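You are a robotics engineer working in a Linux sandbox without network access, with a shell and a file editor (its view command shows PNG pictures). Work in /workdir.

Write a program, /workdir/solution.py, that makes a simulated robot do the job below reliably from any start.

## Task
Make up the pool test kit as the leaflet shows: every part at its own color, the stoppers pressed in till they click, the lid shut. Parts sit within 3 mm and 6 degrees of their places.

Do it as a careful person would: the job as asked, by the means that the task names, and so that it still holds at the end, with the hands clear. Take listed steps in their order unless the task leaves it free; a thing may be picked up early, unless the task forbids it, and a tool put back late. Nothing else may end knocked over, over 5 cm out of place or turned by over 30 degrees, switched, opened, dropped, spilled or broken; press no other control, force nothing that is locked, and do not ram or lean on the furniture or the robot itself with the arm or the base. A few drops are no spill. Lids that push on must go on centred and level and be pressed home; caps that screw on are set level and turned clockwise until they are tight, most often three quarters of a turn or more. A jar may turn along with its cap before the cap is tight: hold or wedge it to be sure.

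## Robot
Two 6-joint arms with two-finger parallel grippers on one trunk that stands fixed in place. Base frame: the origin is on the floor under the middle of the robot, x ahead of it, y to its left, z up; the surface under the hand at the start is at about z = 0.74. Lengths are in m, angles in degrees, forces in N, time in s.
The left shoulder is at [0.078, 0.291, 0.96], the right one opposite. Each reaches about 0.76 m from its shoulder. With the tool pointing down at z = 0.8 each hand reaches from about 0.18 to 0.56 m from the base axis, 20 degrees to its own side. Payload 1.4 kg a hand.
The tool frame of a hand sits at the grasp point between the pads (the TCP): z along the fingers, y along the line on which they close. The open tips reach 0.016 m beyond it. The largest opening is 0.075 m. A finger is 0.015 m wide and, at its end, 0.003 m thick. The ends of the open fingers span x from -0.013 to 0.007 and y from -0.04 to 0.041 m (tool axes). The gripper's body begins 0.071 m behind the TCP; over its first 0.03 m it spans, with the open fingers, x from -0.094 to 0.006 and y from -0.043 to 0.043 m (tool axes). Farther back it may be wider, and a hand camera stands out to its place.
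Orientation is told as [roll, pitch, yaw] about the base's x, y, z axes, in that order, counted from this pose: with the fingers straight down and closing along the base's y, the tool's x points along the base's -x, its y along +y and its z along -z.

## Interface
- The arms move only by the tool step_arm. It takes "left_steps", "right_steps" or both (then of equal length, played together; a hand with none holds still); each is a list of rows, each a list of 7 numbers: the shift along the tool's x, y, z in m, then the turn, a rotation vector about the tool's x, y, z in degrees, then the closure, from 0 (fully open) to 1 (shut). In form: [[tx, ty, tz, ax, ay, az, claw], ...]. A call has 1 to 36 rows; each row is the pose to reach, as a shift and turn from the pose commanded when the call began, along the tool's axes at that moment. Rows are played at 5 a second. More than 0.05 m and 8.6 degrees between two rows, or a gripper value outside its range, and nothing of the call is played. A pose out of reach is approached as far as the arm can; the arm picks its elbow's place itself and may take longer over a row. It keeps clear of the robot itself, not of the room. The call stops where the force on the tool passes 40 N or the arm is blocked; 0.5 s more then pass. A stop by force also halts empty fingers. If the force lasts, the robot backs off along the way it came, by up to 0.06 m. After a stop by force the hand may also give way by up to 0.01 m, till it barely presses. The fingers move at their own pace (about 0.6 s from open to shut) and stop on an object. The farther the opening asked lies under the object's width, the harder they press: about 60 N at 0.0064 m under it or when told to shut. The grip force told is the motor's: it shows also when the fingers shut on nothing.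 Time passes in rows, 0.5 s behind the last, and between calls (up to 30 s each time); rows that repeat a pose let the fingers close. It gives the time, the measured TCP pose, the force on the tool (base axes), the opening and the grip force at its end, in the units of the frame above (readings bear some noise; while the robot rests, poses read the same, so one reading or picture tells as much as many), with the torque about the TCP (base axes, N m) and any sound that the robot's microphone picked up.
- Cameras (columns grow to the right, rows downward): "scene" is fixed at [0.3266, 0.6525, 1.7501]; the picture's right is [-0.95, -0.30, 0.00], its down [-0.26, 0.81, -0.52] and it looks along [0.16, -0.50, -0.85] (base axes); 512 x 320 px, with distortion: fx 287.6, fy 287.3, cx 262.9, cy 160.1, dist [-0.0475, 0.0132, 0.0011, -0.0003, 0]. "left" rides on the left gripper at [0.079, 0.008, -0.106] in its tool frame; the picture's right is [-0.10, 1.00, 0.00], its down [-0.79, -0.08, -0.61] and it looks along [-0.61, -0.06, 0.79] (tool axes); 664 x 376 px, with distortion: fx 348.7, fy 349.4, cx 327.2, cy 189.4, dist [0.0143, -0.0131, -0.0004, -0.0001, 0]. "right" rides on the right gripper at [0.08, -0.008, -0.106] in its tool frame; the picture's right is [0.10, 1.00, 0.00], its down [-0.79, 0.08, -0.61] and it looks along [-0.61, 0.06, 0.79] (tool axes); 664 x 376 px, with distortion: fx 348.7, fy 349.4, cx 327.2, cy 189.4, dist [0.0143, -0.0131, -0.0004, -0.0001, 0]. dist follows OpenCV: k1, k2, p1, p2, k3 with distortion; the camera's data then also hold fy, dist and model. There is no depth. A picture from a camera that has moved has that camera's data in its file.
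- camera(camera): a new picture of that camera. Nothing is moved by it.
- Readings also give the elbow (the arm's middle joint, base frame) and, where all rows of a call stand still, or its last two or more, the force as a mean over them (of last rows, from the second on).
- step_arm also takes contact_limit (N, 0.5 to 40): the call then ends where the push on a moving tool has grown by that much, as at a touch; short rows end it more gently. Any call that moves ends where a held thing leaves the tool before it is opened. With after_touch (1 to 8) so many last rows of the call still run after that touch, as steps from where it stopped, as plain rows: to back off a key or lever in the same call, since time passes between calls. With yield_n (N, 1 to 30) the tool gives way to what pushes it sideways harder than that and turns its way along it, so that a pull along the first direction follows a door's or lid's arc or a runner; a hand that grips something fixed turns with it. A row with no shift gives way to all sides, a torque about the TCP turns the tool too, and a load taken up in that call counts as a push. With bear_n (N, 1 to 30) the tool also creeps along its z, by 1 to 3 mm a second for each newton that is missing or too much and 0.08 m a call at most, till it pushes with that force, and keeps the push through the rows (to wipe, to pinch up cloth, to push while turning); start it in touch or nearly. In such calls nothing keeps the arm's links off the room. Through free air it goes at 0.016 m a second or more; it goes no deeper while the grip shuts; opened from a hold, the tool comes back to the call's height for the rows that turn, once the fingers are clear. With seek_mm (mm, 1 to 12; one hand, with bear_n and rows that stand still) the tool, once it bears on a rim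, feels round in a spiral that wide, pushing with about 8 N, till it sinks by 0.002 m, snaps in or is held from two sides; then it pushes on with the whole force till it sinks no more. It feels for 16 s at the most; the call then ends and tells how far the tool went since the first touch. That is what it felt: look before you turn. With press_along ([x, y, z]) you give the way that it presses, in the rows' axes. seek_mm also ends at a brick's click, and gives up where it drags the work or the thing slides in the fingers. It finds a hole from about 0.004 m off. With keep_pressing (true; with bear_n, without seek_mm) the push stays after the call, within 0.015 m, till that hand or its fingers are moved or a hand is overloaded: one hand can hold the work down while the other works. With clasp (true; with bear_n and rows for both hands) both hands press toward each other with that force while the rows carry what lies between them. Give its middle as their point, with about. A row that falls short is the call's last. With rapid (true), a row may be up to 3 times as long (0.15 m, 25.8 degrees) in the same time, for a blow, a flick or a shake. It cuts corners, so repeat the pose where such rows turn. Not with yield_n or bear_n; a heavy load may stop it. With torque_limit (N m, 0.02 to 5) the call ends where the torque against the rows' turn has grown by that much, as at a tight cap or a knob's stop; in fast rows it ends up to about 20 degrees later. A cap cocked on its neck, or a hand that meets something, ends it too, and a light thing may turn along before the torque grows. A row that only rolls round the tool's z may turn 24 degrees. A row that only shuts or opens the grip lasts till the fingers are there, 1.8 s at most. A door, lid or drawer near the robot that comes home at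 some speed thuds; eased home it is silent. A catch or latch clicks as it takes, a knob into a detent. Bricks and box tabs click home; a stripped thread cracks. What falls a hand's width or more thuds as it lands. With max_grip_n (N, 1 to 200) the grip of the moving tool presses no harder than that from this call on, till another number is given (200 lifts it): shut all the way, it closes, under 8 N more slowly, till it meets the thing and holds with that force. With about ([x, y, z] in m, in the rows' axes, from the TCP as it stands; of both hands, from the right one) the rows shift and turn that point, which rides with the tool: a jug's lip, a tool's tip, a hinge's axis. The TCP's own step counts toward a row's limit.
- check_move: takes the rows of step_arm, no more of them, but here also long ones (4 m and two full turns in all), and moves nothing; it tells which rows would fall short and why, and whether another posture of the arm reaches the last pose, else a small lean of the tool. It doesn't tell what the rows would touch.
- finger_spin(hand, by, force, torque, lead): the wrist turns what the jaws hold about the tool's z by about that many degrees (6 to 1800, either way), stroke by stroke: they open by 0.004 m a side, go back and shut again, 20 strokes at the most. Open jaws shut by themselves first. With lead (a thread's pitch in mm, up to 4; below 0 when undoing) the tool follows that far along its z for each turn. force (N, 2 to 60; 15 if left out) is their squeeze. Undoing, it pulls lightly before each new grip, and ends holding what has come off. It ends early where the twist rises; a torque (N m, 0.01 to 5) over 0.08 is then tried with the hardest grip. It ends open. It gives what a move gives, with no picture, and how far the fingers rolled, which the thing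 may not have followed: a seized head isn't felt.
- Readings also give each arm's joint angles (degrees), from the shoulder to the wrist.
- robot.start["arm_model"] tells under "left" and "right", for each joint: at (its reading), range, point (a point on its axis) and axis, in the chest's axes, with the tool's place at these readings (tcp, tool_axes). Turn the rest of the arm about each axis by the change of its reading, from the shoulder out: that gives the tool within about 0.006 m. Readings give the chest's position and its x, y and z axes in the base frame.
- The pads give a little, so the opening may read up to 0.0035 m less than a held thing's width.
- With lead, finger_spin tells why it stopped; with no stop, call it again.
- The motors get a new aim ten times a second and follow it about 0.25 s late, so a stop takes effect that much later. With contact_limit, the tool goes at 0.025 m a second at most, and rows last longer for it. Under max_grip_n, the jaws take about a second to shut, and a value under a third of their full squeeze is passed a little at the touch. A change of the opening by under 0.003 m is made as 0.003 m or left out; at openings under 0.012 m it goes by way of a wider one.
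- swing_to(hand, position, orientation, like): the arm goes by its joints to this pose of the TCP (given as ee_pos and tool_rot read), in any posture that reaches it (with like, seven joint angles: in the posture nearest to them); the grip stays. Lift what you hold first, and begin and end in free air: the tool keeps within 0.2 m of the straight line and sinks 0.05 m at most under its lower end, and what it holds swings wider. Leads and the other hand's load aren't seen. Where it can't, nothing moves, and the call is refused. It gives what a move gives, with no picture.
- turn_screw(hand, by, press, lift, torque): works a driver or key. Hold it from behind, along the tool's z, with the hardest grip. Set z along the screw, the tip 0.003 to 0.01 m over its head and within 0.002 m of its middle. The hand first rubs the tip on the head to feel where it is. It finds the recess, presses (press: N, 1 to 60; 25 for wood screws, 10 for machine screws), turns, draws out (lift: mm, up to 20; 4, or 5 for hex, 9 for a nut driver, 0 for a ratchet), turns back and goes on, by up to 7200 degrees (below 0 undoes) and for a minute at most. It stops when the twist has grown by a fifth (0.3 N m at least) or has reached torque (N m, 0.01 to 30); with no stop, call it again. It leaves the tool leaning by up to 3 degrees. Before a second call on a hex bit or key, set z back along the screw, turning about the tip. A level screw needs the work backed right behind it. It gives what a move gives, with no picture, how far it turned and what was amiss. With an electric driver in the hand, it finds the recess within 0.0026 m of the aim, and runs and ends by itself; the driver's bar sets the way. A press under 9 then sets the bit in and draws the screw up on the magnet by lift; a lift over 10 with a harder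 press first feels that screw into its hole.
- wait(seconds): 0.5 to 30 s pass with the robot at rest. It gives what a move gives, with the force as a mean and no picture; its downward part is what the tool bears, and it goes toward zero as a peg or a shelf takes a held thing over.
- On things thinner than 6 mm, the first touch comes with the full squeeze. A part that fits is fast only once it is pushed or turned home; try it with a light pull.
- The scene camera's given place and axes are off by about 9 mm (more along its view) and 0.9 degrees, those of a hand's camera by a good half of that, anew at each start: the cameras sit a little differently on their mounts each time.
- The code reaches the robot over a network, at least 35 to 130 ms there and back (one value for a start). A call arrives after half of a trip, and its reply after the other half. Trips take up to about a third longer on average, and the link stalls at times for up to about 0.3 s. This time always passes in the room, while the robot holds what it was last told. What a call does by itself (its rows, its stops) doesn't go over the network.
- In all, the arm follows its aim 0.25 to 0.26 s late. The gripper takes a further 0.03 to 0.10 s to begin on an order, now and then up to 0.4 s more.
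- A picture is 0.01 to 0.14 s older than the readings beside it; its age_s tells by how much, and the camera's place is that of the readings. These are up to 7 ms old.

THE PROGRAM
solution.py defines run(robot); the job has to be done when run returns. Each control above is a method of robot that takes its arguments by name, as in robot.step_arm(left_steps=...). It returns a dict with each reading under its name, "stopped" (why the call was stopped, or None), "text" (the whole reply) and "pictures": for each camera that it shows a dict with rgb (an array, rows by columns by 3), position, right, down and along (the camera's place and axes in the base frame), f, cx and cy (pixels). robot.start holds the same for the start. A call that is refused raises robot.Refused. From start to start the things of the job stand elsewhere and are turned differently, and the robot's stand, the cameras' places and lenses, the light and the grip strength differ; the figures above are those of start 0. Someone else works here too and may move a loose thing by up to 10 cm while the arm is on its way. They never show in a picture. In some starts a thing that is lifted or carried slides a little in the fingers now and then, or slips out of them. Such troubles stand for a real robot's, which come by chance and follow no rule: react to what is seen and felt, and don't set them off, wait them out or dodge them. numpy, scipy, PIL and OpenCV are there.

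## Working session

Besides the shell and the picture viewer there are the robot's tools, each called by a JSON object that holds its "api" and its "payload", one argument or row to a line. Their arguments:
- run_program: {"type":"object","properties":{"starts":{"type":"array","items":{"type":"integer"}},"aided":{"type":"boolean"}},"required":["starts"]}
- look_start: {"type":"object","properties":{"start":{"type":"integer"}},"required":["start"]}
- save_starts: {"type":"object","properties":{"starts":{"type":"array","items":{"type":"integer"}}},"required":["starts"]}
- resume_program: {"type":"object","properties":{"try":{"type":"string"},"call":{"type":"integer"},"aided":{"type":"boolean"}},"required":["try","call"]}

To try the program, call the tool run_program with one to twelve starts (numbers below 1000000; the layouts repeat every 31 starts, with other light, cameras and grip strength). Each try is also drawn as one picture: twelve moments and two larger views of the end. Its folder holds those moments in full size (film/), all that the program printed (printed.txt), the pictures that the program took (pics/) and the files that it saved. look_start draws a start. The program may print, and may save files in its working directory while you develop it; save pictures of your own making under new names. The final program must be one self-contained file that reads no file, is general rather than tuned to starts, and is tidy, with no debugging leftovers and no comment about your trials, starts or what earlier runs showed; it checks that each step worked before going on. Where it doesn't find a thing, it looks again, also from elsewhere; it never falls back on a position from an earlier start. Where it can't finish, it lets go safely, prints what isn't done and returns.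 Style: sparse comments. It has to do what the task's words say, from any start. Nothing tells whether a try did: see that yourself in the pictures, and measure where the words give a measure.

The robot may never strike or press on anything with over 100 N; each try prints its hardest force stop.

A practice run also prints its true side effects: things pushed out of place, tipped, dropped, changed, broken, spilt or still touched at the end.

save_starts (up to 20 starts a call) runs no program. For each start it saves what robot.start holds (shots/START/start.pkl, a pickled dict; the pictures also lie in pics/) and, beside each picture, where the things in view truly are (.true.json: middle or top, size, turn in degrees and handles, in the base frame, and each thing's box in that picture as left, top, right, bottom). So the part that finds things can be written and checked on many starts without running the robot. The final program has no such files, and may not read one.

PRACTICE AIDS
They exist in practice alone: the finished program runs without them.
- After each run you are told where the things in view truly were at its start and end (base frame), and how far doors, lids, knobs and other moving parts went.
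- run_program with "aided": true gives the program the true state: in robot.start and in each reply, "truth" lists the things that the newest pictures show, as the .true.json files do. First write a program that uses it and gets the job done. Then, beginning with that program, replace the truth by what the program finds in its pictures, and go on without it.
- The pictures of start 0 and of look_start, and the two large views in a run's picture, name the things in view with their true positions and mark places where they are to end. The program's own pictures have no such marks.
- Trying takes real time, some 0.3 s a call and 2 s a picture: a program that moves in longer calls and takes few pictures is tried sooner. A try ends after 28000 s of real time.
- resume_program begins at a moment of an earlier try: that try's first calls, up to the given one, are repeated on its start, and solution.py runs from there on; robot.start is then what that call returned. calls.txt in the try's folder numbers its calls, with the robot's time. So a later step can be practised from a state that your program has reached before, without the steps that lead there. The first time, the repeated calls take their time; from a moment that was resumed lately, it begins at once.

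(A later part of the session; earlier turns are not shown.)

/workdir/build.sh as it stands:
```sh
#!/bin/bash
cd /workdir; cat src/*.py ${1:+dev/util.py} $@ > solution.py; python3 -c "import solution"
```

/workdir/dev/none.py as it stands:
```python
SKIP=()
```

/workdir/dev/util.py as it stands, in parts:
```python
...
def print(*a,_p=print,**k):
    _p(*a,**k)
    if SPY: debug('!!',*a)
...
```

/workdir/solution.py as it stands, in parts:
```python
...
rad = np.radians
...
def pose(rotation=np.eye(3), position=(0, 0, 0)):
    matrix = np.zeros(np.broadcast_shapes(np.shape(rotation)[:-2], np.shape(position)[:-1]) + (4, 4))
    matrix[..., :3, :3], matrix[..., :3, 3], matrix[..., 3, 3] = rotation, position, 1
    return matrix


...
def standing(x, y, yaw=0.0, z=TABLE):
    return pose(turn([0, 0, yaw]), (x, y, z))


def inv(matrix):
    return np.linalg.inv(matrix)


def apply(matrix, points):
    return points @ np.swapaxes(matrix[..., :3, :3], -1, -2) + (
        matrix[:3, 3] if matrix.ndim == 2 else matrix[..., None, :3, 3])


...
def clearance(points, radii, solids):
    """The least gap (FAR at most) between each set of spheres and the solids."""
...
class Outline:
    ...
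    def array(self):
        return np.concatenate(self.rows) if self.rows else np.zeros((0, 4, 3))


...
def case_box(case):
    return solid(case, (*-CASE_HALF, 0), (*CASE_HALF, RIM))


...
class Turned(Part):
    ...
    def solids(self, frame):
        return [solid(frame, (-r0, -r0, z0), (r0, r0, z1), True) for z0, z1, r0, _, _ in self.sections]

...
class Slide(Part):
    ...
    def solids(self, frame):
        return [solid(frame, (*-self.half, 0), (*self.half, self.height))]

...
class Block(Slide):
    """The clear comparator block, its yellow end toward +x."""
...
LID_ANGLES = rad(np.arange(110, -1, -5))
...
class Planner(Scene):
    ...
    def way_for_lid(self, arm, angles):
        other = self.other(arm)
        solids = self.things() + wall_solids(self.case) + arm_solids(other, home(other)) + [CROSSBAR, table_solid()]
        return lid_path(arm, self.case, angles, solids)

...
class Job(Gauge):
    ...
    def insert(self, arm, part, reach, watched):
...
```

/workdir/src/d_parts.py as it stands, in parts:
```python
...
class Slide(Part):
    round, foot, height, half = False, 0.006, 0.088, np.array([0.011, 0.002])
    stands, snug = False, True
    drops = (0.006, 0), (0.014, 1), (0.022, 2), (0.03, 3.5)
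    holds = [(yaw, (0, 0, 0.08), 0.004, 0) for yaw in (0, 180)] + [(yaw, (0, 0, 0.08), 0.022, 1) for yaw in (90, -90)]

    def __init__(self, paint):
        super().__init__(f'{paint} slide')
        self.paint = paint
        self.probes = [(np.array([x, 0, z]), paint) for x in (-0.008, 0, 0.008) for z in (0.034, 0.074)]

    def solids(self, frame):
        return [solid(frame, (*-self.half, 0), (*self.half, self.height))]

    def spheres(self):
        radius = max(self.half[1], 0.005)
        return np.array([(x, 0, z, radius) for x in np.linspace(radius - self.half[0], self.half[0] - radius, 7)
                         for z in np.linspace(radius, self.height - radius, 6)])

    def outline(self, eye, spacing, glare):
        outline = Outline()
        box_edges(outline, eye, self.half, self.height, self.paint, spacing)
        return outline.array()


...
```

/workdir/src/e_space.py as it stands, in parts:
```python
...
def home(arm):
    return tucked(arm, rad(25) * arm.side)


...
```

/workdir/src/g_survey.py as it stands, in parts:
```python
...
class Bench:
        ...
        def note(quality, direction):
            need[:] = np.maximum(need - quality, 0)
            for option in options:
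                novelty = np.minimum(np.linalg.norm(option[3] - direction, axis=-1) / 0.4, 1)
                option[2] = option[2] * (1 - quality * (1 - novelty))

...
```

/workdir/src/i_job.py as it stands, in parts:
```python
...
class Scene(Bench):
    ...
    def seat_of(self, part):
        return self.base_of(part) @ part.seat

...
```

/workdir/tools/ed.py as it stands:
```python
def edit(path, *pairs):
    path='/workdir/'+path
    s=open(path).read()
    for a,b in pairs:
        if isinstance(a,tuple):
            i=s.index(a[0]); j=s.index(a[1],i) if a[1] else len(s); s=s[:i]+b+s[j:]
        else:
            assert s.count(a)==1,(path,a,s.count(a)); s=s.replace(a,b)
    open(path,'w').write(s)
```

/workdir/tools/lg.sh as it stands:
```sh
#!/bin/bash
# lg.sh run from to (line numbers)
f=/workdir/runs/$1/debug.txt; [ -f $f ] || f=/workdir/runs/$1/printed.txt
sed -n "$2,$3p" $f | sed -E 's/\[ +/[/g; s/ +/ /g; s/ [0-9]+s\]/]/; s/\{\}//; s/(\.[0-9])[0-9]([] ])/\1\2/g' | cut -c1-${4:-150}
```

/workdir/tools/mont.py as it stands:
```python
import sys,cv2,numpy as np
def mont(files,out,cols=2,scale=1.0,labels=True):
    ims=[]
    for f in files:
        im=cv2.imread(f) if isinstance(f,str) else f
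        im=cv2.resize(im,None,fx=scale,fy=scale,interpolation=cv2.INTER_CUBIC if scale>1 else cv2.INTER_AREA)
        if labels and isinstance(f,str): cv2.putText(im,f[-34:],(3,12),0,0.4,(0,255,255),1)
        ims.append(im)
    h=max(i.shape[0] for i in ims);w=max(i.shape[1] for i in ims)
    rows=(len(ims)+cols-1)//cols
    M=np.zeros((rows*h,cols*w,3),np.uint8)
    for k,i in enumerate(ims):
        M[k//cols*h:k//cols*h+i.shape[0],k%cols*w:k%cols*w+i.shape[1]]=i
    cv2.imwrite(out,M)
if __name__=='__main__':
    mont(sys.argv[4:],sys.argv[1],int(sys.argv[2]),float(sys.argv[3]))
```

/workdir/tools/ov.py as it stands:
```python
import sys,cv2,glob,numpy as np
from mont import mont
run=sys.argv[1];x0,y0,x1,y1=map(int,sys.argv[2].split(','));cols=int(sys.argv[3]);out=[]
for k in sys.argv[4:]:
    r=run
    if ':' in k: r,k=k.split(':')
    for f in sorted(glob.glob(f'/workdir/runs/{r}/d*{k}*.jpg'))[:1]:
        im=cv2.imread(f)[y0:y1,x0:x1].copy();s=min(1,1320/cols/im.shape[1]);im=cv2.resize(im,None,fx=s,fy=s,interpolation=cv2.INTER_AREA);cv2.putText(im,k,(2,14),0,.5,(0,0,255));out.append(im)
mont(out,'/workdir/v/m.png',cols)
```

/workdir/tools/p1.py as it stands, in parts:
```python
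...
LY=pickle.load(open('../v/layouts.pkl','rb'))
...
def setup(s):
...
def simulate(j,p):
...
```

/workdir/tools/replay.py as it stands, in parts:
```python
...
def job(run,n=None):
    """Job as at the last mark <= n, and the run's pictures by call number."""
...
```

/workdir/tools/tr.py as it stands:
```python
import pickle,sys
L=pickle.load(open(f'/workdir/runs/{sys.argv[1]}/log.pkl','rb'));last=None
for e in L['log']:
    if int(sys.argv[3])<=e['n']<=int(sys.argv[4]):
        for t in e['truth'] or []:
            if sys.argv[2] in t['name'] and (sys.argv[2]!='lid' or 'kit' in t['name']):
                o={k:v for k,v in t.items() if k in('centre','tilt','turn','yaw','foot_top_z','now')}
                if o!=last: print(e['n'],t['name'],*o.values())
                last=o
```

View /workdir/v/m.png

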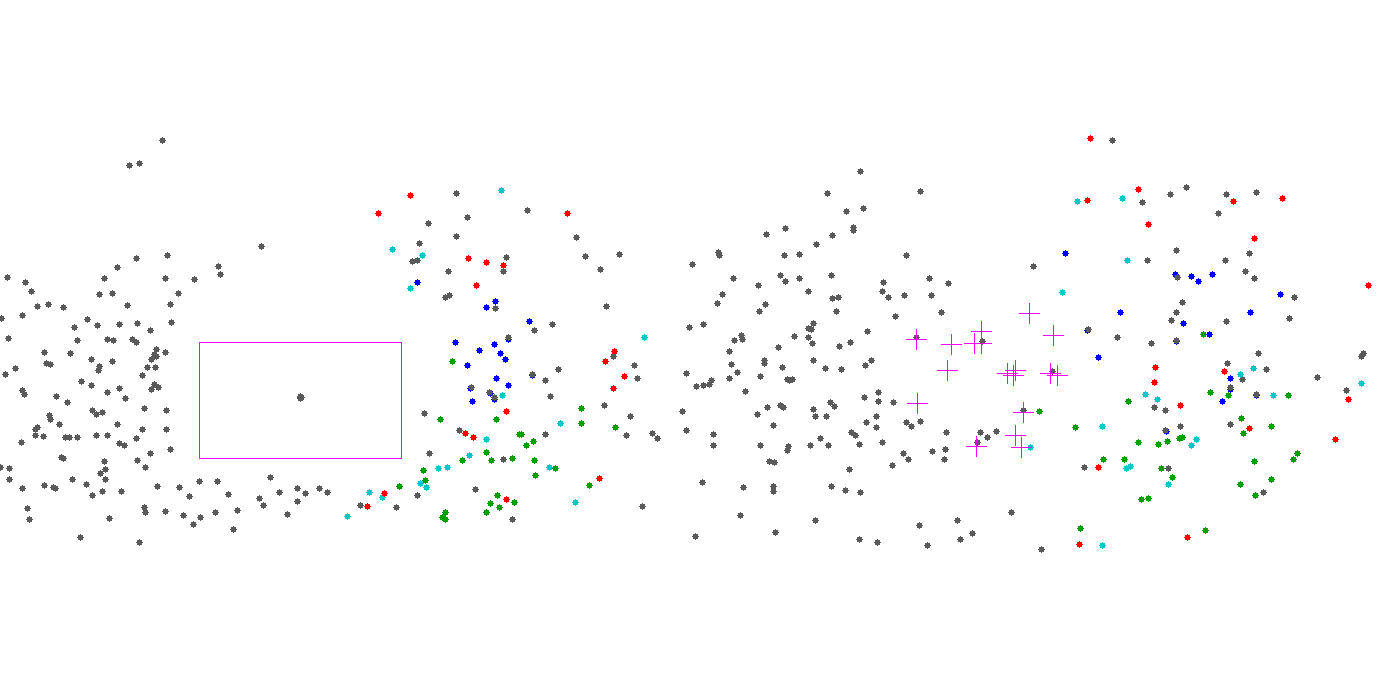

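```bash
cd /workdir && sed -n 140,160p src/d_parts.py && cat > tools/e.py <<'EOF'
from ed import edit
edit('src/d_parts.py',
("    holds = [(yaw, (0, 0, 0.08), 0.004, 0) for yaw in (0, 180)] + [(yaw, (0, 0, 0.08), 0.022, 1) for yaw in (90, -90)]",
"""    holds = [(yaw, (0, 0, 0.08), 0.004, 0) for yaw in (0, 180)] + [
        (yaw + angle, (0, 0, 0.08), 0.022, 1 + abs(angle) / 8) for yaw in (90, -90) for angle in (0, 16, -16, 30, -30)]"""))
EOF
cd tools && python e.py && cd .. && ./build.sh dev/none.py && cd tools && cat > r2.py <<'EOF'
from p1 import *
j,pics,L=job('034_start11',511)
for a in j.arms: a.joints=home(a)
for n in ('yellow slide','red slide'):
    p=j.parts[n];t=time.time();print(n,simulate(j,p),time.time()-t)
    p.placed=True;j.note(p,j.seat_of(p))
EOF
python r2.py | cut -c1-200 | head -70
```

```text
    def __init__(self, paint):
        super().__init__(f'{paint} slide')
        self.paint = paint
        self.probes = [(np.array([x, 0, z]), paint) for x in (-0.008, 0, 0.008) for z in (0.034, 0.074)]

    def solids(self, frame):
        return [solid(frame, (*-self.half, 0), (*self.half, self.height))]

    def spheres(self):
        radius = max(self.half[1], 0.005)
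        return np.array([(x, 0, z, radius) for x in np.linspace(radius - self.half[0], self.half[0] - radius, 7)
                         for z in np.linspace(radius, self.height - radius, 6)])

    def outline(self, eye, spacing, glare):
        outline = Outline()
        box_edges(outline, eye, self.half, self.height, self.paint, spacing)
        return outline.array()


class Tab(Slide):
yellow slide ('[r 6.5+5.5+1.0 t45 w22 LID drop14]', np.float64(12.979903974057743)) 2.1193110942840576
red slide ('[r 0.1+6.5+2.0 t65 w22 drop22]', np.float64(8.582285579077446)) 1.9079716205596924
```

```bash
cd /workdir/tools && mkdir -p ../snap && cp ../solution.py ../snap/solution.py && cat > p3.py <<'EOF'
import sys
sys.path.insert(0,'/workdir/snap');import solution
from p1 import *
def synth(seed):
    r=np.random.default_rng(seed);keys=list(LY)
    for _ in range(1000):
        s=keys[r.integers(len(keys))];case,T=LY[s]
        new=standing(r.uniform(.33,.52),r.uniform(-.09,.12),rad(r.normal(0,2)))
        N={n:new@inv(case)@f for n,f in T.items()}
        N['block']=N['block']@standing(0,0,r.uniform(0,6.28),0)
        P=np.array([f[:3,3] for f in N.values()])
        others=np.array([f[:3,3] for n,f in N.items() if n!='block'])
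        box=Block().solids(N['block'])
        if P[:,0].min()>.18 and P[:,0].max()<.79 and abs(P[:,1]).max()<.55 and clearance(others[:,None]+[0,0,.01],.015,box).min()>.025 and clearance(apply(N['block'],np.array([[[.056,0,.02]],[[-.056,0,.02]]])),.014,[case_box(new)]).min()>.02: break
    LY['x']=(new,N);j=setup('x');del LY['x'];return j,s
if __name__=='__main__':
  for seed in range(int(sys.argv[1]),int(sys.argv[2])):
    j,s=synth(seed);t=time.time();o=f'{seed} (from {s}, case {j.case[:2,3].round(2)}): '
    for n,p in j.parts.items():
        if not hasattr(p,'skip'):
            at=p.pose[:2,3].round(2);d,tot=simulate(j,p)
            if tot>12: o+=f'{n} {at} {d}; '
        j.rack.members.pop(p,None);p.placed=True;j.note(p,j.seat_of(p))
    o+='lid '+str([110-5*(len(j.way_for_lid(a,LID_ANGLES)[0])-1) for a in j.arms])
    print(o,round(time.time()-t),'s',flush=True)
EOF
nohup python p3.py 0 60 > ../v/synth0.txt 2>&1 &
sleep 1; echo ok
```

```text
ok
```

{"api": "run_program", "payload": {
  "starts": [7,11,1,2],
  "aided": true
}}

```text
start 7: the program ran to its end; ended at 1137 s after 669 calls; force stops 0; side effects: none; picture: runs/035_start7/film.png
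truly, at the start (base frame, m): green reagent bottle middle [0.375, 0.271, 0.782], turned 36.0 degrees; red reagent bottle middle [0.479, 0.391, 0.782], turned -131.0 degrees; purple reagent bottle middle [0.233, 0.064, 0.782], turned 138.0 degrees; yellow reagent bottle middle [0.57, 0.088, 0.782], turned 130.0 degrees; black reagent bottle middle [0.475, 0.241, 0.782], turned 168.0 degrees; pink reagent bottle middle [0.412, 0.183, 0.782], turned 125.0 degrees; orange reagent bottle middle [0.265, 0.328, 0.782], turned 95.0 degrees; large brown reagent bottle middle [0.54, -0.239, 0.788], turned -9.0 degrees; large white reagent bottle middle [0.613, -0.195, 0.788], turned -77.0 degrees; twin comparator block middle [0.423, -0.488, 0.78], turned -167.0 degrees; red color slide middle [0.425, -0.357, 0.79], turned -85.0 degrees; yellow color slide middle [0.42, -0.307, 0.79], turned -85.0 degrees; sample tube middle [0.294, -0.236, 0.778], turned 166.0 degrees; stirrer middle [0.431, -0.406, 0.792], turned -85.0 degrees; red stopper middle [0.331, -0.358, 0.751], turned 102.0 degrees; yellow stopper middle [0.282, -0.361, 0.751], turned 82.0 degrees
truly, at the end (base frame, m): green reagent bottle middle [0.391, 0.047, 0.786], turned -25.0 degrees; red reagent bottle middle [0.444, 0.093, 0.786], turned 167.0 degrees; purple reagent bottle middle [0.391, -0.046, 0.786], turned -174.0 degrees; yellow reagent bottle middle [0.444, -0.046, 0.786], turned 119.0 degrees; black reagent bottle middle [0.444, 0.001, 0.786], turned 136.0 degrees; blue reagent bottle middle [0.392, 0.002, 0.786], turned -64.0 degrees; pink reagent bottle middle [0.39, 0.093, 0.786], turned 74.0 degrees; orange reagent bottle middle [0.444, 0.046, 0.786], turned -6.0 degrees; large brown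 reagent bottle middle [0.442, -0.092, 0.792], turned 49.0 degrees; large white reagent bottle middle [0.443, -0.14, 0.792], turned -122.0 degrees; twin comparator block middle [0.337, -0.025, 0.784], turned -90.0 degrees; red color slide middle [0.338, -0.01, 0.796], turned -89.0 degrees; yellow color slide middle [0.337, -0.039, 0.796], turned -90.0 degrees; sample tube middle [0.389, -0.09, 0.782], turned -165.0 degrees; stirrer middle [0.391, -0.14, 0.79], turned -44.0 degrees; red stopper middle [0.337, 0.015, 0.827], turned -150.0 degrees
truly, parts that move: test kit lid turns from 0 (shut) to 110 (open) degrees: 110 at the start, 25.9 to 110 on the way, 110 at the end
stirrer: it sits askew.
block: the right arm was stopped: stopped in row 5 (right hand): the held thing left the tool; the commanded pose is now the measured one.
The kit is made up and its lid is shut.

start 11: the program ran to its end; ended at 1099 s after 646 calls; force stops 0; side effects: none; picture: runs/035_start11/film.png
truly, at the start (base frame, m): green reagent bottle middle [0.35, 0.159, 0.782], turned 76.0 degrees; red reagent bottle middle [0.541, 0.34, 0.782], turned 119.0 degrees; purple reagent bottle middle [0.335, 0.305, 0.782], turned 144.0 degrees; yellow reagent bottle middle [0.572, 0.168, 0.782], turned -25.0 degrees; black reagent bottle middle [0.469, 0.216, 0.782], turned -177.0 degrees; blue reagent bottle middle [0.627, 0.12, 0.782], turned -160.0 degrees; pink reagent bottle middle [0.429, 0.149, 0.782], turned 139.0 degrees; orange reagent bottle middle [0.566, 0.234, 0.782], turned 29.0 degrees; large brown reagent bottle middle [0.502, -0.453, 0.788], turned -92.0 degrees; large white reagent bottle middle [0.647, -0.396, 0.788], turned 88.0 degrees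; twin comparator block middle [0.334, -0.297, 0.78], turned 86.0 degrees; red color slide middle [0.674, -0.271, 0.79], turned -106.0 degrees; yellow color slide middle [0.688, -0.223, 0.79], turned -106.0 degrees; sample tube middle [0.341, -0.099, 0.778], turned -46.0 degrees; stirrer middle [0.662, -0.32, 0.792], turned -106.0 degrees; red stopper middle [0.411, -0.257, 0.751], turned -30.0 degrees
truly, at the end (base frame, m): green reagent bottle middle [0.493, -0.004, 0.786], turned 47.0 degrees; red reagent bottle middle [0.545, 0.043, 0.786], turned 59.0 degrees; purple reagent bottle middle [0.493, -0.096, 0.786], turned 65.0 degrees; yellow reagent bottle middle [0.545, -0.096, 0.786], turned -95.0 degrees; black reagent bottle middle [0.545, -0.049, 0.786], turned 164.0 degrees; blue reagent bottle middle [0.493, -0.05, 0.786], turned -150.0 degrees; pink reagent bottle middle [0.492, 0.043, 0.786], turned 90.0 degrees; orange reagent bottle middle [0.545, -0.004, 0.786], turned -1.0 degrees; large brown reagent bottle middle [0.541, -0.142, 0.792], turned -12.0 degrees; large white reagent bottle middle [0.542, -0.192, 0.792], turned 140.0 degrees; twin comparator block middle [0.438, -0.074, 0.784], turned -90.0 degrees; red color slide middle [0.438, -0.06, 0.796], turned -90.0 degrees; yellow color slide middle [0.438, -0.088, 0.796], turned -90.0 degrees; sample tube middle [0.491, -0.14, 0.782], turned -64.0 degrees; stirrer middle [0.491, -0.191, 0.79], turned -88.0 degrees; red stopper middle [0.438, -0.034, 0.827], turned 0.0 degrees
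The kit is made up and its lid is shut.

start 1: the program ran to its end; ended at 1078 s after 643 calls; force stops 0; side effects: none; picture: runs/035_start1/film.png
truly, at the start (base frame, m): green reagent bottle middle [0.351, 0.207, 0.782], turned 4.0 degrees; red reagent bottle middle [0.316, 0.131, 0.782], turned -160.0 degrees; purple reagent bottle middle [0.304, -0.241, 0.782], turned 86.0 degrees; yellow reagent bottle middle [0.27, 0.199, 0.782], turned -19.0 degrees; black reagent bottle middle [0.575, 0.287, 0.782], turned -152.0 degrees; blue reagent bottle middle [0.312, 0.323, 0.782], turned 87.0 degrees; pink reagent bottle middle [0.548, 0.16, 0.782], turned 88.0 degrees; orange reagent bottle middle [0.398, 0.153, 0.782], turned -54.0 degrees; large brown reagent bottle middle [0.27, -0.377, 0.788], turned 132.0 degrees; large white reagent bottle middle [0.364, -0.257, 0.788], turned 100.0 degrees; twin comparator block middle [0.633, -0.363, 0.78], turned -76.0 degrees; red color slide middle [0.553, -0.4, 0.79], turned -99.0 degrees; yellow color slide middle [0.561, -0.351, 0.79], turned -99.0 degrees; sample tube middle [0.447, -0.362, 0.778], turned -26.0 degrees; stirrer middle [0.547, -0.45, 0.792], turned -99.0 degrees; red stopper middle [0.354, -0.347, 0.751], turned -166.0 degrees
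truly, at the end (base frame, m): green reagent bottle middle [0.441, -0.002, 0.786], turned -46.0 degrees; red reagent bottle middle [0.495, 0.043, 0.786], turned -180.0 degrees; purple reagent bottle middle [0.442, -0.095, 0.786], turned 96.0 degrees; yellow reagent bottle middle [0.495, -0.094, 0.786], turned -58.0 degrees; black reagent bottle middle [0.495, -0.049, 0.786], turned 178.0 degrees; blue reagent bottle middle [0.442, -0.048, 0.786], turned 8.0 degrees; pink reagent bottle middle [0.441, 0.044, 0.786], turned 37.0 degrees; orange reagent bottle middle [0.495, -0.002, 0.786], turned -64.0 degrees; large brown reagent bottle middle [0.492, -0.142, 0.792], turned -118.0 degrees; large white reagent bottle middle [0.491, -0.191, 0.792], turned -150.0 degrees; twin comparator block middle [0.387, -0.075, 0.784], turned -90.0 degrees; red color slide middle [0.387, -0.061, 0.796], turned -90.0 degrees; yellow color slide middle [0.387, -0.09, 0.796], turned -90.0 degrees; sample tube middle [0.441, -0.14, 0.782], turned 12.0 degrees; stirrer middle [0.441, -0.191, 0.79], turned -62.0 degrees; red stopper middle [0.387, -0.035, 0.827], turned -66.0 degrees
truly, parts that move: test kit lid turns from 0 (shut) to 110 (open) degrees: 110 at the start, 110 to 110 on the way, 110 at the end
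stirrer: it has come to lean.
The kit is made up and its lid is shut.

start 2: the program ran to its end; ended at 1240 s after 728 calls; force stops 0; side effects: none; picture: runs/035_start2/film.png
truly, at the start (base frame, m): green reagent bottle middle [0.469, 0.387, 0.782], turned 90.0 degrees; red reagent bottle middle [0.315, 0.079, 0.782], turned -32.0 degrees; purple reagent bottle middle [0.51, 0.266, 0.782], turned 38.0 degrees; yellow reagent bottle middle [0.312, 0.33, 0.782], turned 14.0 degrees; black reagent bottle middle [0.277, 0.241, 0.782], turned 136.0 degrees; blue reagent bottle middle [0.43, 0.297, 0.782], turned 158.0 degrees; pink reagent bottle middle [0.42, 0.433, 0.782], turned 64.0 degrees; orange reagent bottle middle [0.345, 0.49, 0.782], turned -31.0 degrees; large brown reagent bottle middle [0.574, -0.364, 0.788], turned 78.0 degrees; large white reagent bottle middle [0.54, -0.261, 0.788], turned 29.0 degrees; twin comparator block middle [0.425, -0.22, 0.78], turned 78.0 degrees; red color slide middle [0.609, -0.093, 0.79], turned -110.0 degrees; yellow color slide middle [0.625, -0.046, 0.79], turned -110.0 degrees; sample tube middle [0.344, -0.281, 0.778], turned -63.0 degrees; stirrer middle [0.594, -0.14, 0.792], turned -110.0 degrees; red stopper middle [0.407, -0.327, 0.751], turned 132.0 degrees
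truly, at the end (base frame, m): green reagent bottle middle [0.443, 0.148, 0.786], turned -2.0 degrees; red reagent bottle middle [0.495, 0.194, 0.786], turned -39.0 degrees; purple reagent bottle middle [0.444, 0.055, 0.786], turned 51.0 degrees; yellow reagent bottle middle [0.495, 0.056, 0.786], turned -34.0 degrees; black reagent bottle middle [0.496, 0.102, 0.786], turned 168.0 degrees; blue reagent bottle middle [0.444, 0.101, 0.786], turned 81.0 degrees; pink reagent bottle middle [0.441, 0.194, 0.786], turned -24.0 degrees; orange reagent bottle middle [0.495, 0.147, 0.786], turned -88.0 degrees; large brown reagent bottle middle [0.491, 0.01, 0.792], turned 160.0 degrees; large white reagent bottle middle [0.491, -0.042, 0.792], turned 61.0 degrees; twin comparator block middle [0.388, 0.076, 0.784], turned -90.0 degrees; red color slide middle [0.388, 0.09, 0.796], turned -90.0 degrees; yellow color slide middle [0.388, 0.062, 0.796], turned -90.0 degrees; sample tube middle [0.442, 0.011, 0.782], turned -36.0 degrees; stirrer middle [0.441, -0.039, 0.79], turned -91.0 degrees; red stopper middle [0.388, 0.116, 0.827], turned -135.0 degrees
truly, parts that move: test kit lid turns from 0 (shut) to 110 (open) degrees: 110 at the start, 110 to 110 on the way, 110 at the end
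stirrer: it sits askew.
yellow slide: it did not go in.
The kit is made up and its lid is shut.
```

```bash
cd /workdir; cat v/synth0.txt | cut -c1-330; for s in 7 11 1 2; do echo == $s; grep -n '!!' runs/035_start$s/debug.txt | cut -c1-120; done
```

```text
0 (from 17, case [ 0.38 -0.08]): block [ 0.65 -0.19] [r 12.2+1.0+0.3 t50 w28 LID SKEW]; lid [10, 10] 32 s
1 (from 8, case [ 0.51 -0.06]): lid [0, 0] 50 s
2 (from 17, case [0.39 0.08]): block [ 0.64 -0.05] [r 8.2+3.7+0.2 t50 w28 LID]; lid [10, 10] 32 s
3 (from 16, case [0.37 0.08]): lid [10, 10] 49 s
4 (from 18, case [0.4  0.08]): lid [10, 10] 73 s
5 (from 16, case [ 0.4 -0. ]): lid [10, 10] 71 s
6 (from 8, case [ 0.4  -0.01]): lid [10, 10] 30 s
7 (from 19, case [0.5  0.07]): lid [0, 0] 25 s
8 (from 5, case [0.4 0. ]): lid [10, 10] 32 s
9 (from 17, case [0.5  0.09]): block [ 0.77 -0.02] [r 14.9+4.7+1.8 t70 w28 LID SKEW][l 0.3+0.0+0.3 t15 w28]; lid [0, 115] 37 s
10 (from 19, case [0.36 0.05]): lid [10, 10] 32 s
11 (from 2, case [0.42 0.04]): lid [5, 5] 30 s
12 (from 4, case [0.37 0.05]): lid [10, 10] 38 s
13 (from 17, case [0.51 0.04]): block [ 0.78 -0.07] NONE(inf); lid [0, 0] 20 s
14 (from 2, case [0.4  0.06]): lid [10, 10] 32 s
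15 (from 18, case [ 0.49 -0.02]): lid [0, 0] 33 s
16 (from 9, case [ 0.41 -0.07]): lid [10, 10] 38 s
17 (from 17, case [ 0.4 -0. ]): lid [10, 10] 29 s
18 (from 18, case [ 0.47 -0.03]): lid [0, 0] 51 s
19 (from 18, case [0.47 0.04]): lid [0, 0] 40 s
20 (from 18, case [ 0.42 -0.06]): lid [10, 10] 50 s
21 (from 5, case [0.45 0.06]): lid [0, 0] 30 s
22 (from 6, case [0.52 0.09]): block [ 0.69 -0.16] [r 12.4+3.3+3.2 t70 w28 SKEW][l 0.3+0.0+0.3 t15 w28]; lid [0, 115] 39 s
23 (from 0, case [ 0.45 -0.06]): lid [0, 0] 40 s
24 (from 6, case [0.41 0.03]): lid [10, 10] 37 s
25 (from 9, case [ 0.33 -0.04]): lid [10, 10] 70 s
26 (from 17, case [ 0.37 -0.08]): block [ 0.65 -0.17] [r 12.6+1.0+0.3 t50 w28 LID SKEW]; lid [10, 10] 38 s
27 (from 0, case [ 0.39 -0.06]): lid [10, 10] 37 s
28 (from 13, case [0.5  0.07]): lid [0, 0] 24 s
29 (from 18, case [0.43 0.02]): lid [5, 5] 45 s
30 (from 4, case [ 0.49 -0.02]): lid [0, 0] 29 s
31 (from 9, case [0.34 0.05]): lid [10, 10] 34 s
32 (from 17, case [ 0.44 -0.01]): lid [0, 0] 31 s
33 (from 9, case [0.33 0.07]): lid [10, 10] 51 s
34 (from 1, case [ 0.5  -0.04]): lid [0, 0] 30 s
35 (from 6, case [0.33 0.01]): lid [10, 10] 75 s
36 (from 6, case [0.41 0.1 ]): lid [10, 10] 38 s
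37 (from 2, case [ 0.46 -0.08]): lid [0, 0] 37 s
38 (from 4, case [0.38 0.06]): lid [10, 10] 40 s
39 (from 19, case [ 0.43 -0.06]): lid [0, 0] 31 s
== 7
220:[381 88s] !! stirrer: it sits askew.
296:[479 104s] !! block: the right arm was stopped: stopped in row 5 (right hand): the held thing left the tool; the com
441:[668 131s] !! The kit is made up and its lid is shut.
== 11
442:[645 122s] !! The kit is made up and its lid is shut.
== 1
398:[598 141s] !! stirrer: it has come to lean.
428:[642 146s] !! The kit is made up and its lid is shut.
== 2
224:[397 87s] !! stirrer: it sits askew.
366:[575 107s] !! yellow slide: it did not go in.
488:[727 126s] !! The kit is made up and its lid is shut.
```

View /workdir/runs/035_start2/film.png

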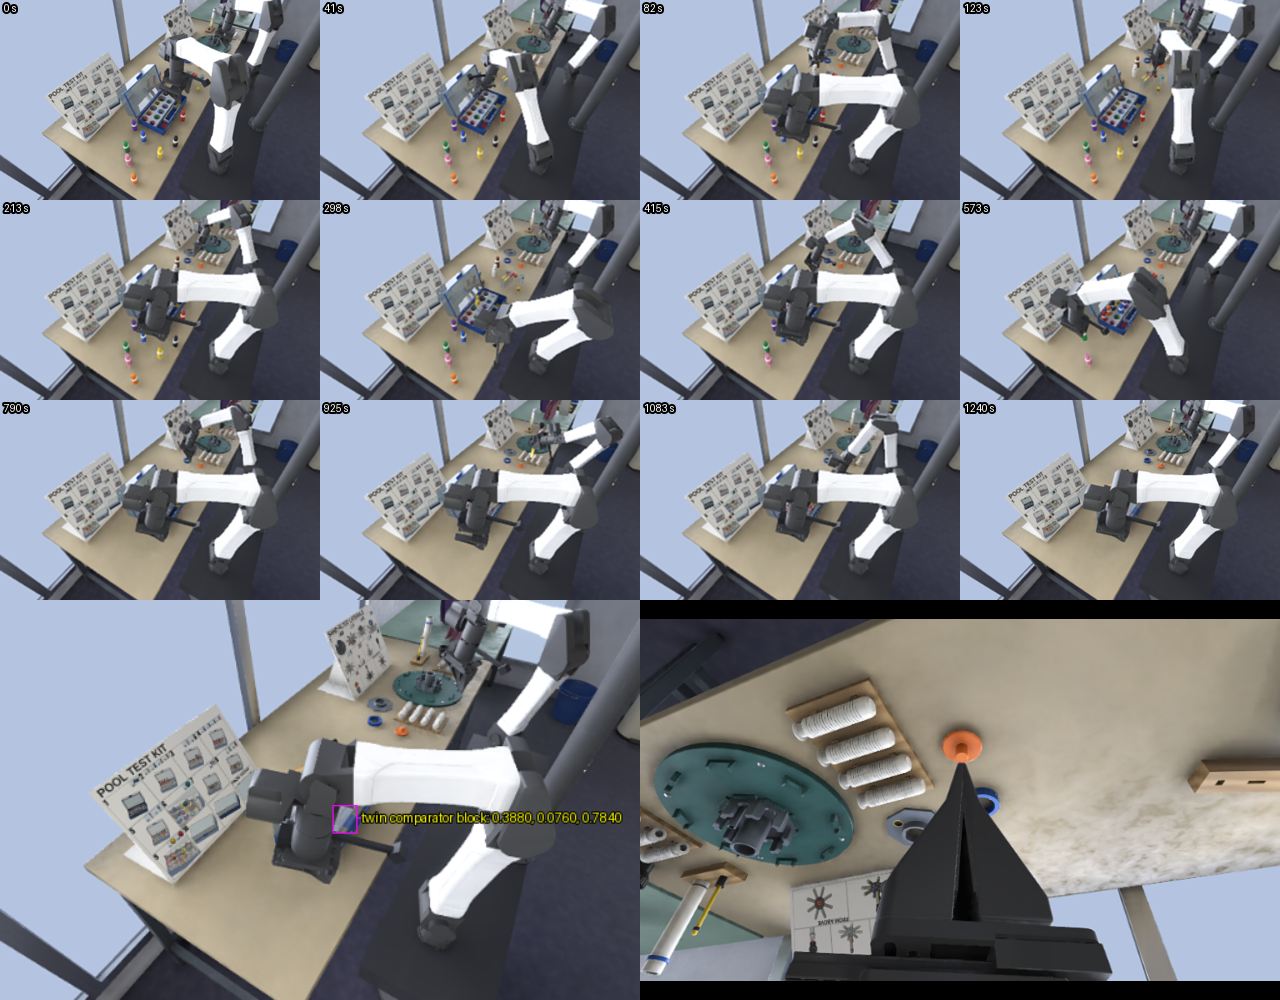

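```bash
cd /workdir/tools && for s in 7 11 1 2; do python tr.py 035_start$s lid 500 900 | tail -3; tail -6 ../runs/035_start$s/debug.txt | cut -c1-170; done; ls ../runs/035_start2/pics | tail -5; ls ../runs/035_start2/film | tail -4; rm -f ../v/m.png; python ov.py 035_start2 0,0,1328,752 2 _lid 035_start1:_lid 035_start7:_lid 035_start11:_lid
```

```text
[656 131s]  done 0.827 [(45, np.int64(56)), (43, np.int64(49))] [  0.21  -0.2   -1.67 -24.72  19.44  -0.1 ] true [0.391, -0.14, 0.79] tilt 0 z [0.744, 0.836]
[659 131s]  tab 0.05 21
[661 131s]  led 0.05 [-1.22  0.54  0.44] [-0.8 -2.7 -1.8] {}
[663 131s]  released thud
[668 131s]  tab 0.0 0.903 65 [-0.1  -3.18 -2.14 -5.   -0.54  3.89] true [0.391, -0.14, 0.79] tilt 0 z [0.744, 0.836]
[668 131s] !! The kit is made up and its lid is shut.
[633 121s]  done 0.432 [(33, np.int64(44)), (17, np.int64(39)), (7, np.int64(51))] [-0.74 -0.49 -1.76 15.95 11.53 -0.12] true [0.491, -0.19, 0.79] tilt 0 z [0.744, 0.836]
[636 122s]  tab 0.05 23
[638 122s]  led 0.05 [-0.41 -1.63  0.67] [ 1.4 -0.4  0.6] {}
[640 122s]  released thud
[645 122s]  tab 0.0 0.958 69 [-0.02 -0.9  -1.43  3.33  0.17 -3.49] true [0.491, -0.191, 0.79] tilt 0 z [0.744, 0.836]
[645 122s] !! The kit is made up and its lid is shut.
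[629 145s]  done 0.866 [(38, np.int64(42)), (43, np.int64(50))] [ 0.46  0.12 -1.99  2.49  8.9  -0.02] true [0.441, -0.191, 0.79] tilt 0 z [0.744, 0.836]
[633 146s]  tab 0.05 23
[635 146s]  led 0.05 [ 0.09 -1.46  0.95] [0.3 1.6 0.4] {}
[637 146s]  released 
[642 146s]  tab 0.0 0.736 53 [ 0.03 -1.87 -1.3  -3.59 -0.19 -4.85] true [0.441, -0.191, 0.79] tilt 0 z [0.744, 0.836]
[642 146s] !! The kit is made up and its lid is shut.
[714 125s]  done 0.764 [(42, np.int64(43)), (33, np.int64(53)), (42, np.int64(56))] [-0.49  2.48  1.64 -6.13  0.11  0.03] true [0.441, -0.04, 0.79] tilt 0 z [0.744, 0.836
[718 126s]  tab 0.05 23
[720 126s]  led 0.05 [ 1.3  -1.97 -0.29] [-0.3  1.9  2.6] {'heard': 'thud'}
[722 126s]  released thud
[727 126s]  tab 0.0 0.889 64 [ 1.64 -0.83 -1.76  5.23  0.48 -1.49] true [0.441, -0.039, 0.79] tilt 0 z [0.744, 0.836]
[727 126s] !! The kit is made up and its lid is shut.
763_left.png
767_right.json
767_right.png
781_left.json
781_left.png
08_790s.png
09_925s.png
10_1083s.png
11_1240s.png
```

View /workdir/v/m.png

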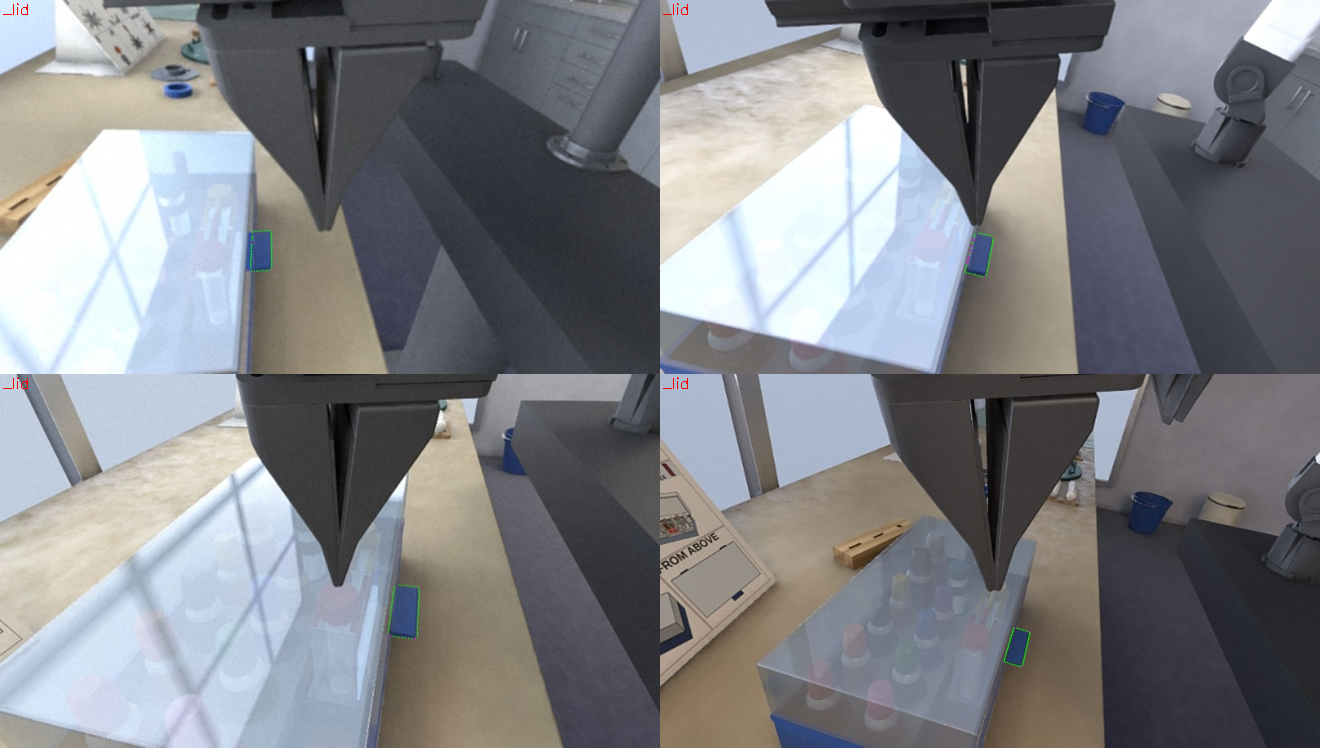

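```bash
cd /workdir && tools/lg.sh 035_start7 196 221 150; echo; tools/lg.sh 035_start2 200 225 150; cd tools; python tr.py 035_start7 stirrer 350 420 | head -20;  python tr.py 035_start1 stirrer 350 620 | head -30
```

```text
[349] stirrer right tilt 15.0 0.014 lid False open 0.038
[353] seen 0.507 37 [-1.2 0.2 0.1 3.2 -8.0 0.0]
[356] seen 0.566 43 [0.2 -0.7 0.7 -1.1 4.3 0.0]
[357] gap 12.6 57.7 [0.7 -0.9 0.8]
[360] held 0.722 70 0.129 [-0.1 -0.7 0.5 -8.0 -1.0 1.3] true [0.429, -0.406, 0.895] tilt 1 z [0.849, 0.941]
[360] plan 0.024 entry 0.0 own 0.0 station 0 1
[363] watcher 0.335 0.667 [-0.1 0.2 0.0]
[365] held 0.688 66 0.328 [0.2 -0.5 -0.1 -10.6 -7.7 2.1] true [0.391, -0.141, 0.834] tilt 1 z [0.788, 0.8]
[365] case right 0.978 131 [-2.3 -0.0 -0.2 -2.7 2.4 8.5]
[367] case left 1.0 56 [-0.6 -0.6 -1.8 -3.1 0.5 4.3]
[367] side 0.986 69 0.118 [0.0 -0.4 1.7 -2.3 10.2 0.0]
[367] held 0.742 72 0.367 [0.0 -0.4 -0.2 -10.4 -8.5 2.2] true [0.391, -0.141, 0.834] tilt 1 z [0.788, 0.8]
[367] rel [1. -1.0 45.0 -1.7 -0.2 -4.6 ]
[370] held 0.691 67 -0.307 [-0.0 0.0 -0.2 -4.6 -4.3 1.3] true [0.389, -0.142, 0.818] tilt 1 z [0.772, 0.864]
[370] case right 0.992 130 [-1.4 -0.1 0.0 -1.0 2.0 6.5 ]
[372] case left 1.0 53 [-0.8 -0.6 -2.3 -2.6 1.0 5.7]
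[372] side 0.889 48 0.096 [0.1 -0.0 -1.3 0.1 -0.6 0. ]
[372] held 0.6 64 -0.237 [-0.0 0.0 0.5 -4.1 0.0 1.1] true [0.389, -0.142, 0.818] tilt 1 z [0.772, 0.864]
[372] rel [-1.9 0.8 28.0 6.5 15.1 2.0]
[373] dab (0, 0) [1.1 -0.6 -9.0] [0.5 0.6 1.2]
[374] down [-1.3 0.9 0.4] [0.6 0.9 5.4]
[379] case left 1.0 52 [-0.7 -0.7 -2.0 -3.0 0.3 6.5 ]
[381] case right 1.0 125 [-0.5 -1.0 0.2 -1.6 1.9 4.4]
[381] done 0.837 [(45, np.int64(52)), (39, np.int64(47))] [0.7 0.1 -0.4 32.8 -87.2 -0.4] true [0.387, -0.143, 0.7] tilt 6 z [0.743, 0.837]
[381] !! stirrer: it sits askew.
[381] plan 0.047 entry 0.023 own 0.0 station 0 1

[364] stirrer right tilt 35.0 0.014 lid False open 0.038
[368] seen 0.895 68 [0.6 -2.5 -0.4 9.3 4.1 -0.0]
[371] seen 0.878 65 [1.1 1.5 -1.6 -9.7 -3.6 0.2]
[373] gap 12.6 57.6 [-2.6 0.1 -0.1]
[376] held 0.773 75 -0.419 [0.5 -0.0 0.1 2.4 -3. -0.8] true [0.594, -0.141, 0.8] tilt 0 z [0.844, 0.936]
[376] plan 0.018 entry 0.0 own 0.0 station 0 1
[379] watcher 0.326 0.667 [-0.1 0.2 0.0]
[381] held 0.649 63 0.384 [-0.0 -0.5 0.1 -3.9 0.3 0.9] true [0.442, -0.042, 0.839] tilt 0 z [0.793, 0.885]
[381] case right 0.9 103 [-1.2 0.6 -0.1 -2.6 0.0 0.0]
[383] case left 1.0 42 [-4.6 1.1 -1.4 -1.4 2.3 -1.7]
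[383] side 0.8 65 -0.025 [1.3 -0.0 0.4 1.1 5.9 -0. ]
[383] held 0.629 61 0.5 [0.0 -0.3 -0.7 -3.7 -2.4 0.9] true [0.442, -0.042, 0.839] tilt 0 z [0.793, 0.885]
[383] rel [0.8 -2.0 47.4 -5.6 0.6 3.4]
[386] held 0.629 61 0.276 [0.3 -0.3 -0.8 -1.4 -3.6 0.1] true [0.439, -0.042, 0.823] tilt 0 z [0.777, 0.869]
[386] case right 1.0 122 [-1.3 0.9 -0.2 -2.0 0.9 -0.2]
[388] case left 1.0 42 [-4.9 1.5 -1.2 -2.1 3.8 -1.9]
[388] side 0.871 54 -0.056 [0.4 -0.0 -0.0 0.2 -4.5 0. ]
[388] held 0.608 59 0.222 [0.2 -0.1 -0.8 0.4 -4.3 -0.3] true [0.439, -0.042, 0.823] tilt 0 z [0.777, 0.869]
[388] rel [-0.8 -0.3 31.9 3.9 -8.3 3.1]
[389] dab (0, 0) [-0.2 -0.7 -8.8] [-0.7 -1.4 0.5]
[390] down [-1.4 -0.0 1.9] [-0.6 -0.9 3.5]
[395] case left 1.0 38 [-4.8 1.4 -1.1 -2.5 4.8 -2.8]
[397] case right 0.992 128 [-1.0 0.4 -0.2 -2.7 0.5 -0.3]
[397] done 0.7 [(38, np.int64(54)), (46, np.int64(54))] [0.6 0.1 -0.3 54.3 -31.2 0.7] true [0.44, -0.044, 0.7] tilt 4 z [0.743, 0.837]
[397] !! stirrer: it sits askew.
[397] plan 0.034 entry 0.016 own 0.0 station 0 1
353 stirrer [0.431, -0.406, 0.792] -85.0 0 [0.746, 0.838]
360 stirrer [0.429, -0.406, 0.895] -85.0 1 [0.849, 0.941]
365 stirrer [0.391, -0.141, 0.834] -43.0 1 [0.788, 0.88]
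370 stirrer [0.389, -0.142, 0.818] -43.0 1 [0.772, 0.864]
379 stirrer [0.387, -0.143, 0.79] -43.0 6 [0.743, 0.837]
393 stirrer [0.388, -0.142, 0.896] -44.0 6 [0.849, 0.943]
398 stirrer [0.393, -0.14, 0.834] -44.0 1 [0.788, 0.88]
403 stirrer [0.39, -0.14, 0.822] -43.0 0 [0.776, 0.868]
412 stirrer [0.391, -0.14, 0.79] -44.0 0 [0.744, 0.836]
350 stirrer [0.547, -0.45, 0.792] -99.0 0 [0.746, 0.838]
357 stirrer [0.547, -0.449, 0.896] -100.0 1 [0.849, 0.942]
362 stirrer [0.438, -0.193, 0.834] -62.0 1 [0.788, 0.88]
367 stirrer [0.439, -0.191, 0.821] -61.0 0 [0.775, 0.867]
376 stirrer [0.44, -0.193, 0.79] -62.0 3 [0.744, 0.837]
608 stirrer [0.439, -0.194, 0.897] -62.0 3 [0.851, 0.944]
613 stirrer [0.44, -0.192, 0.836] -62.0 0 [0.79, 0.882]
618 stirrer [0.441, -0.191, 0.821] -62.0 0 [0.775, 0.867]
```

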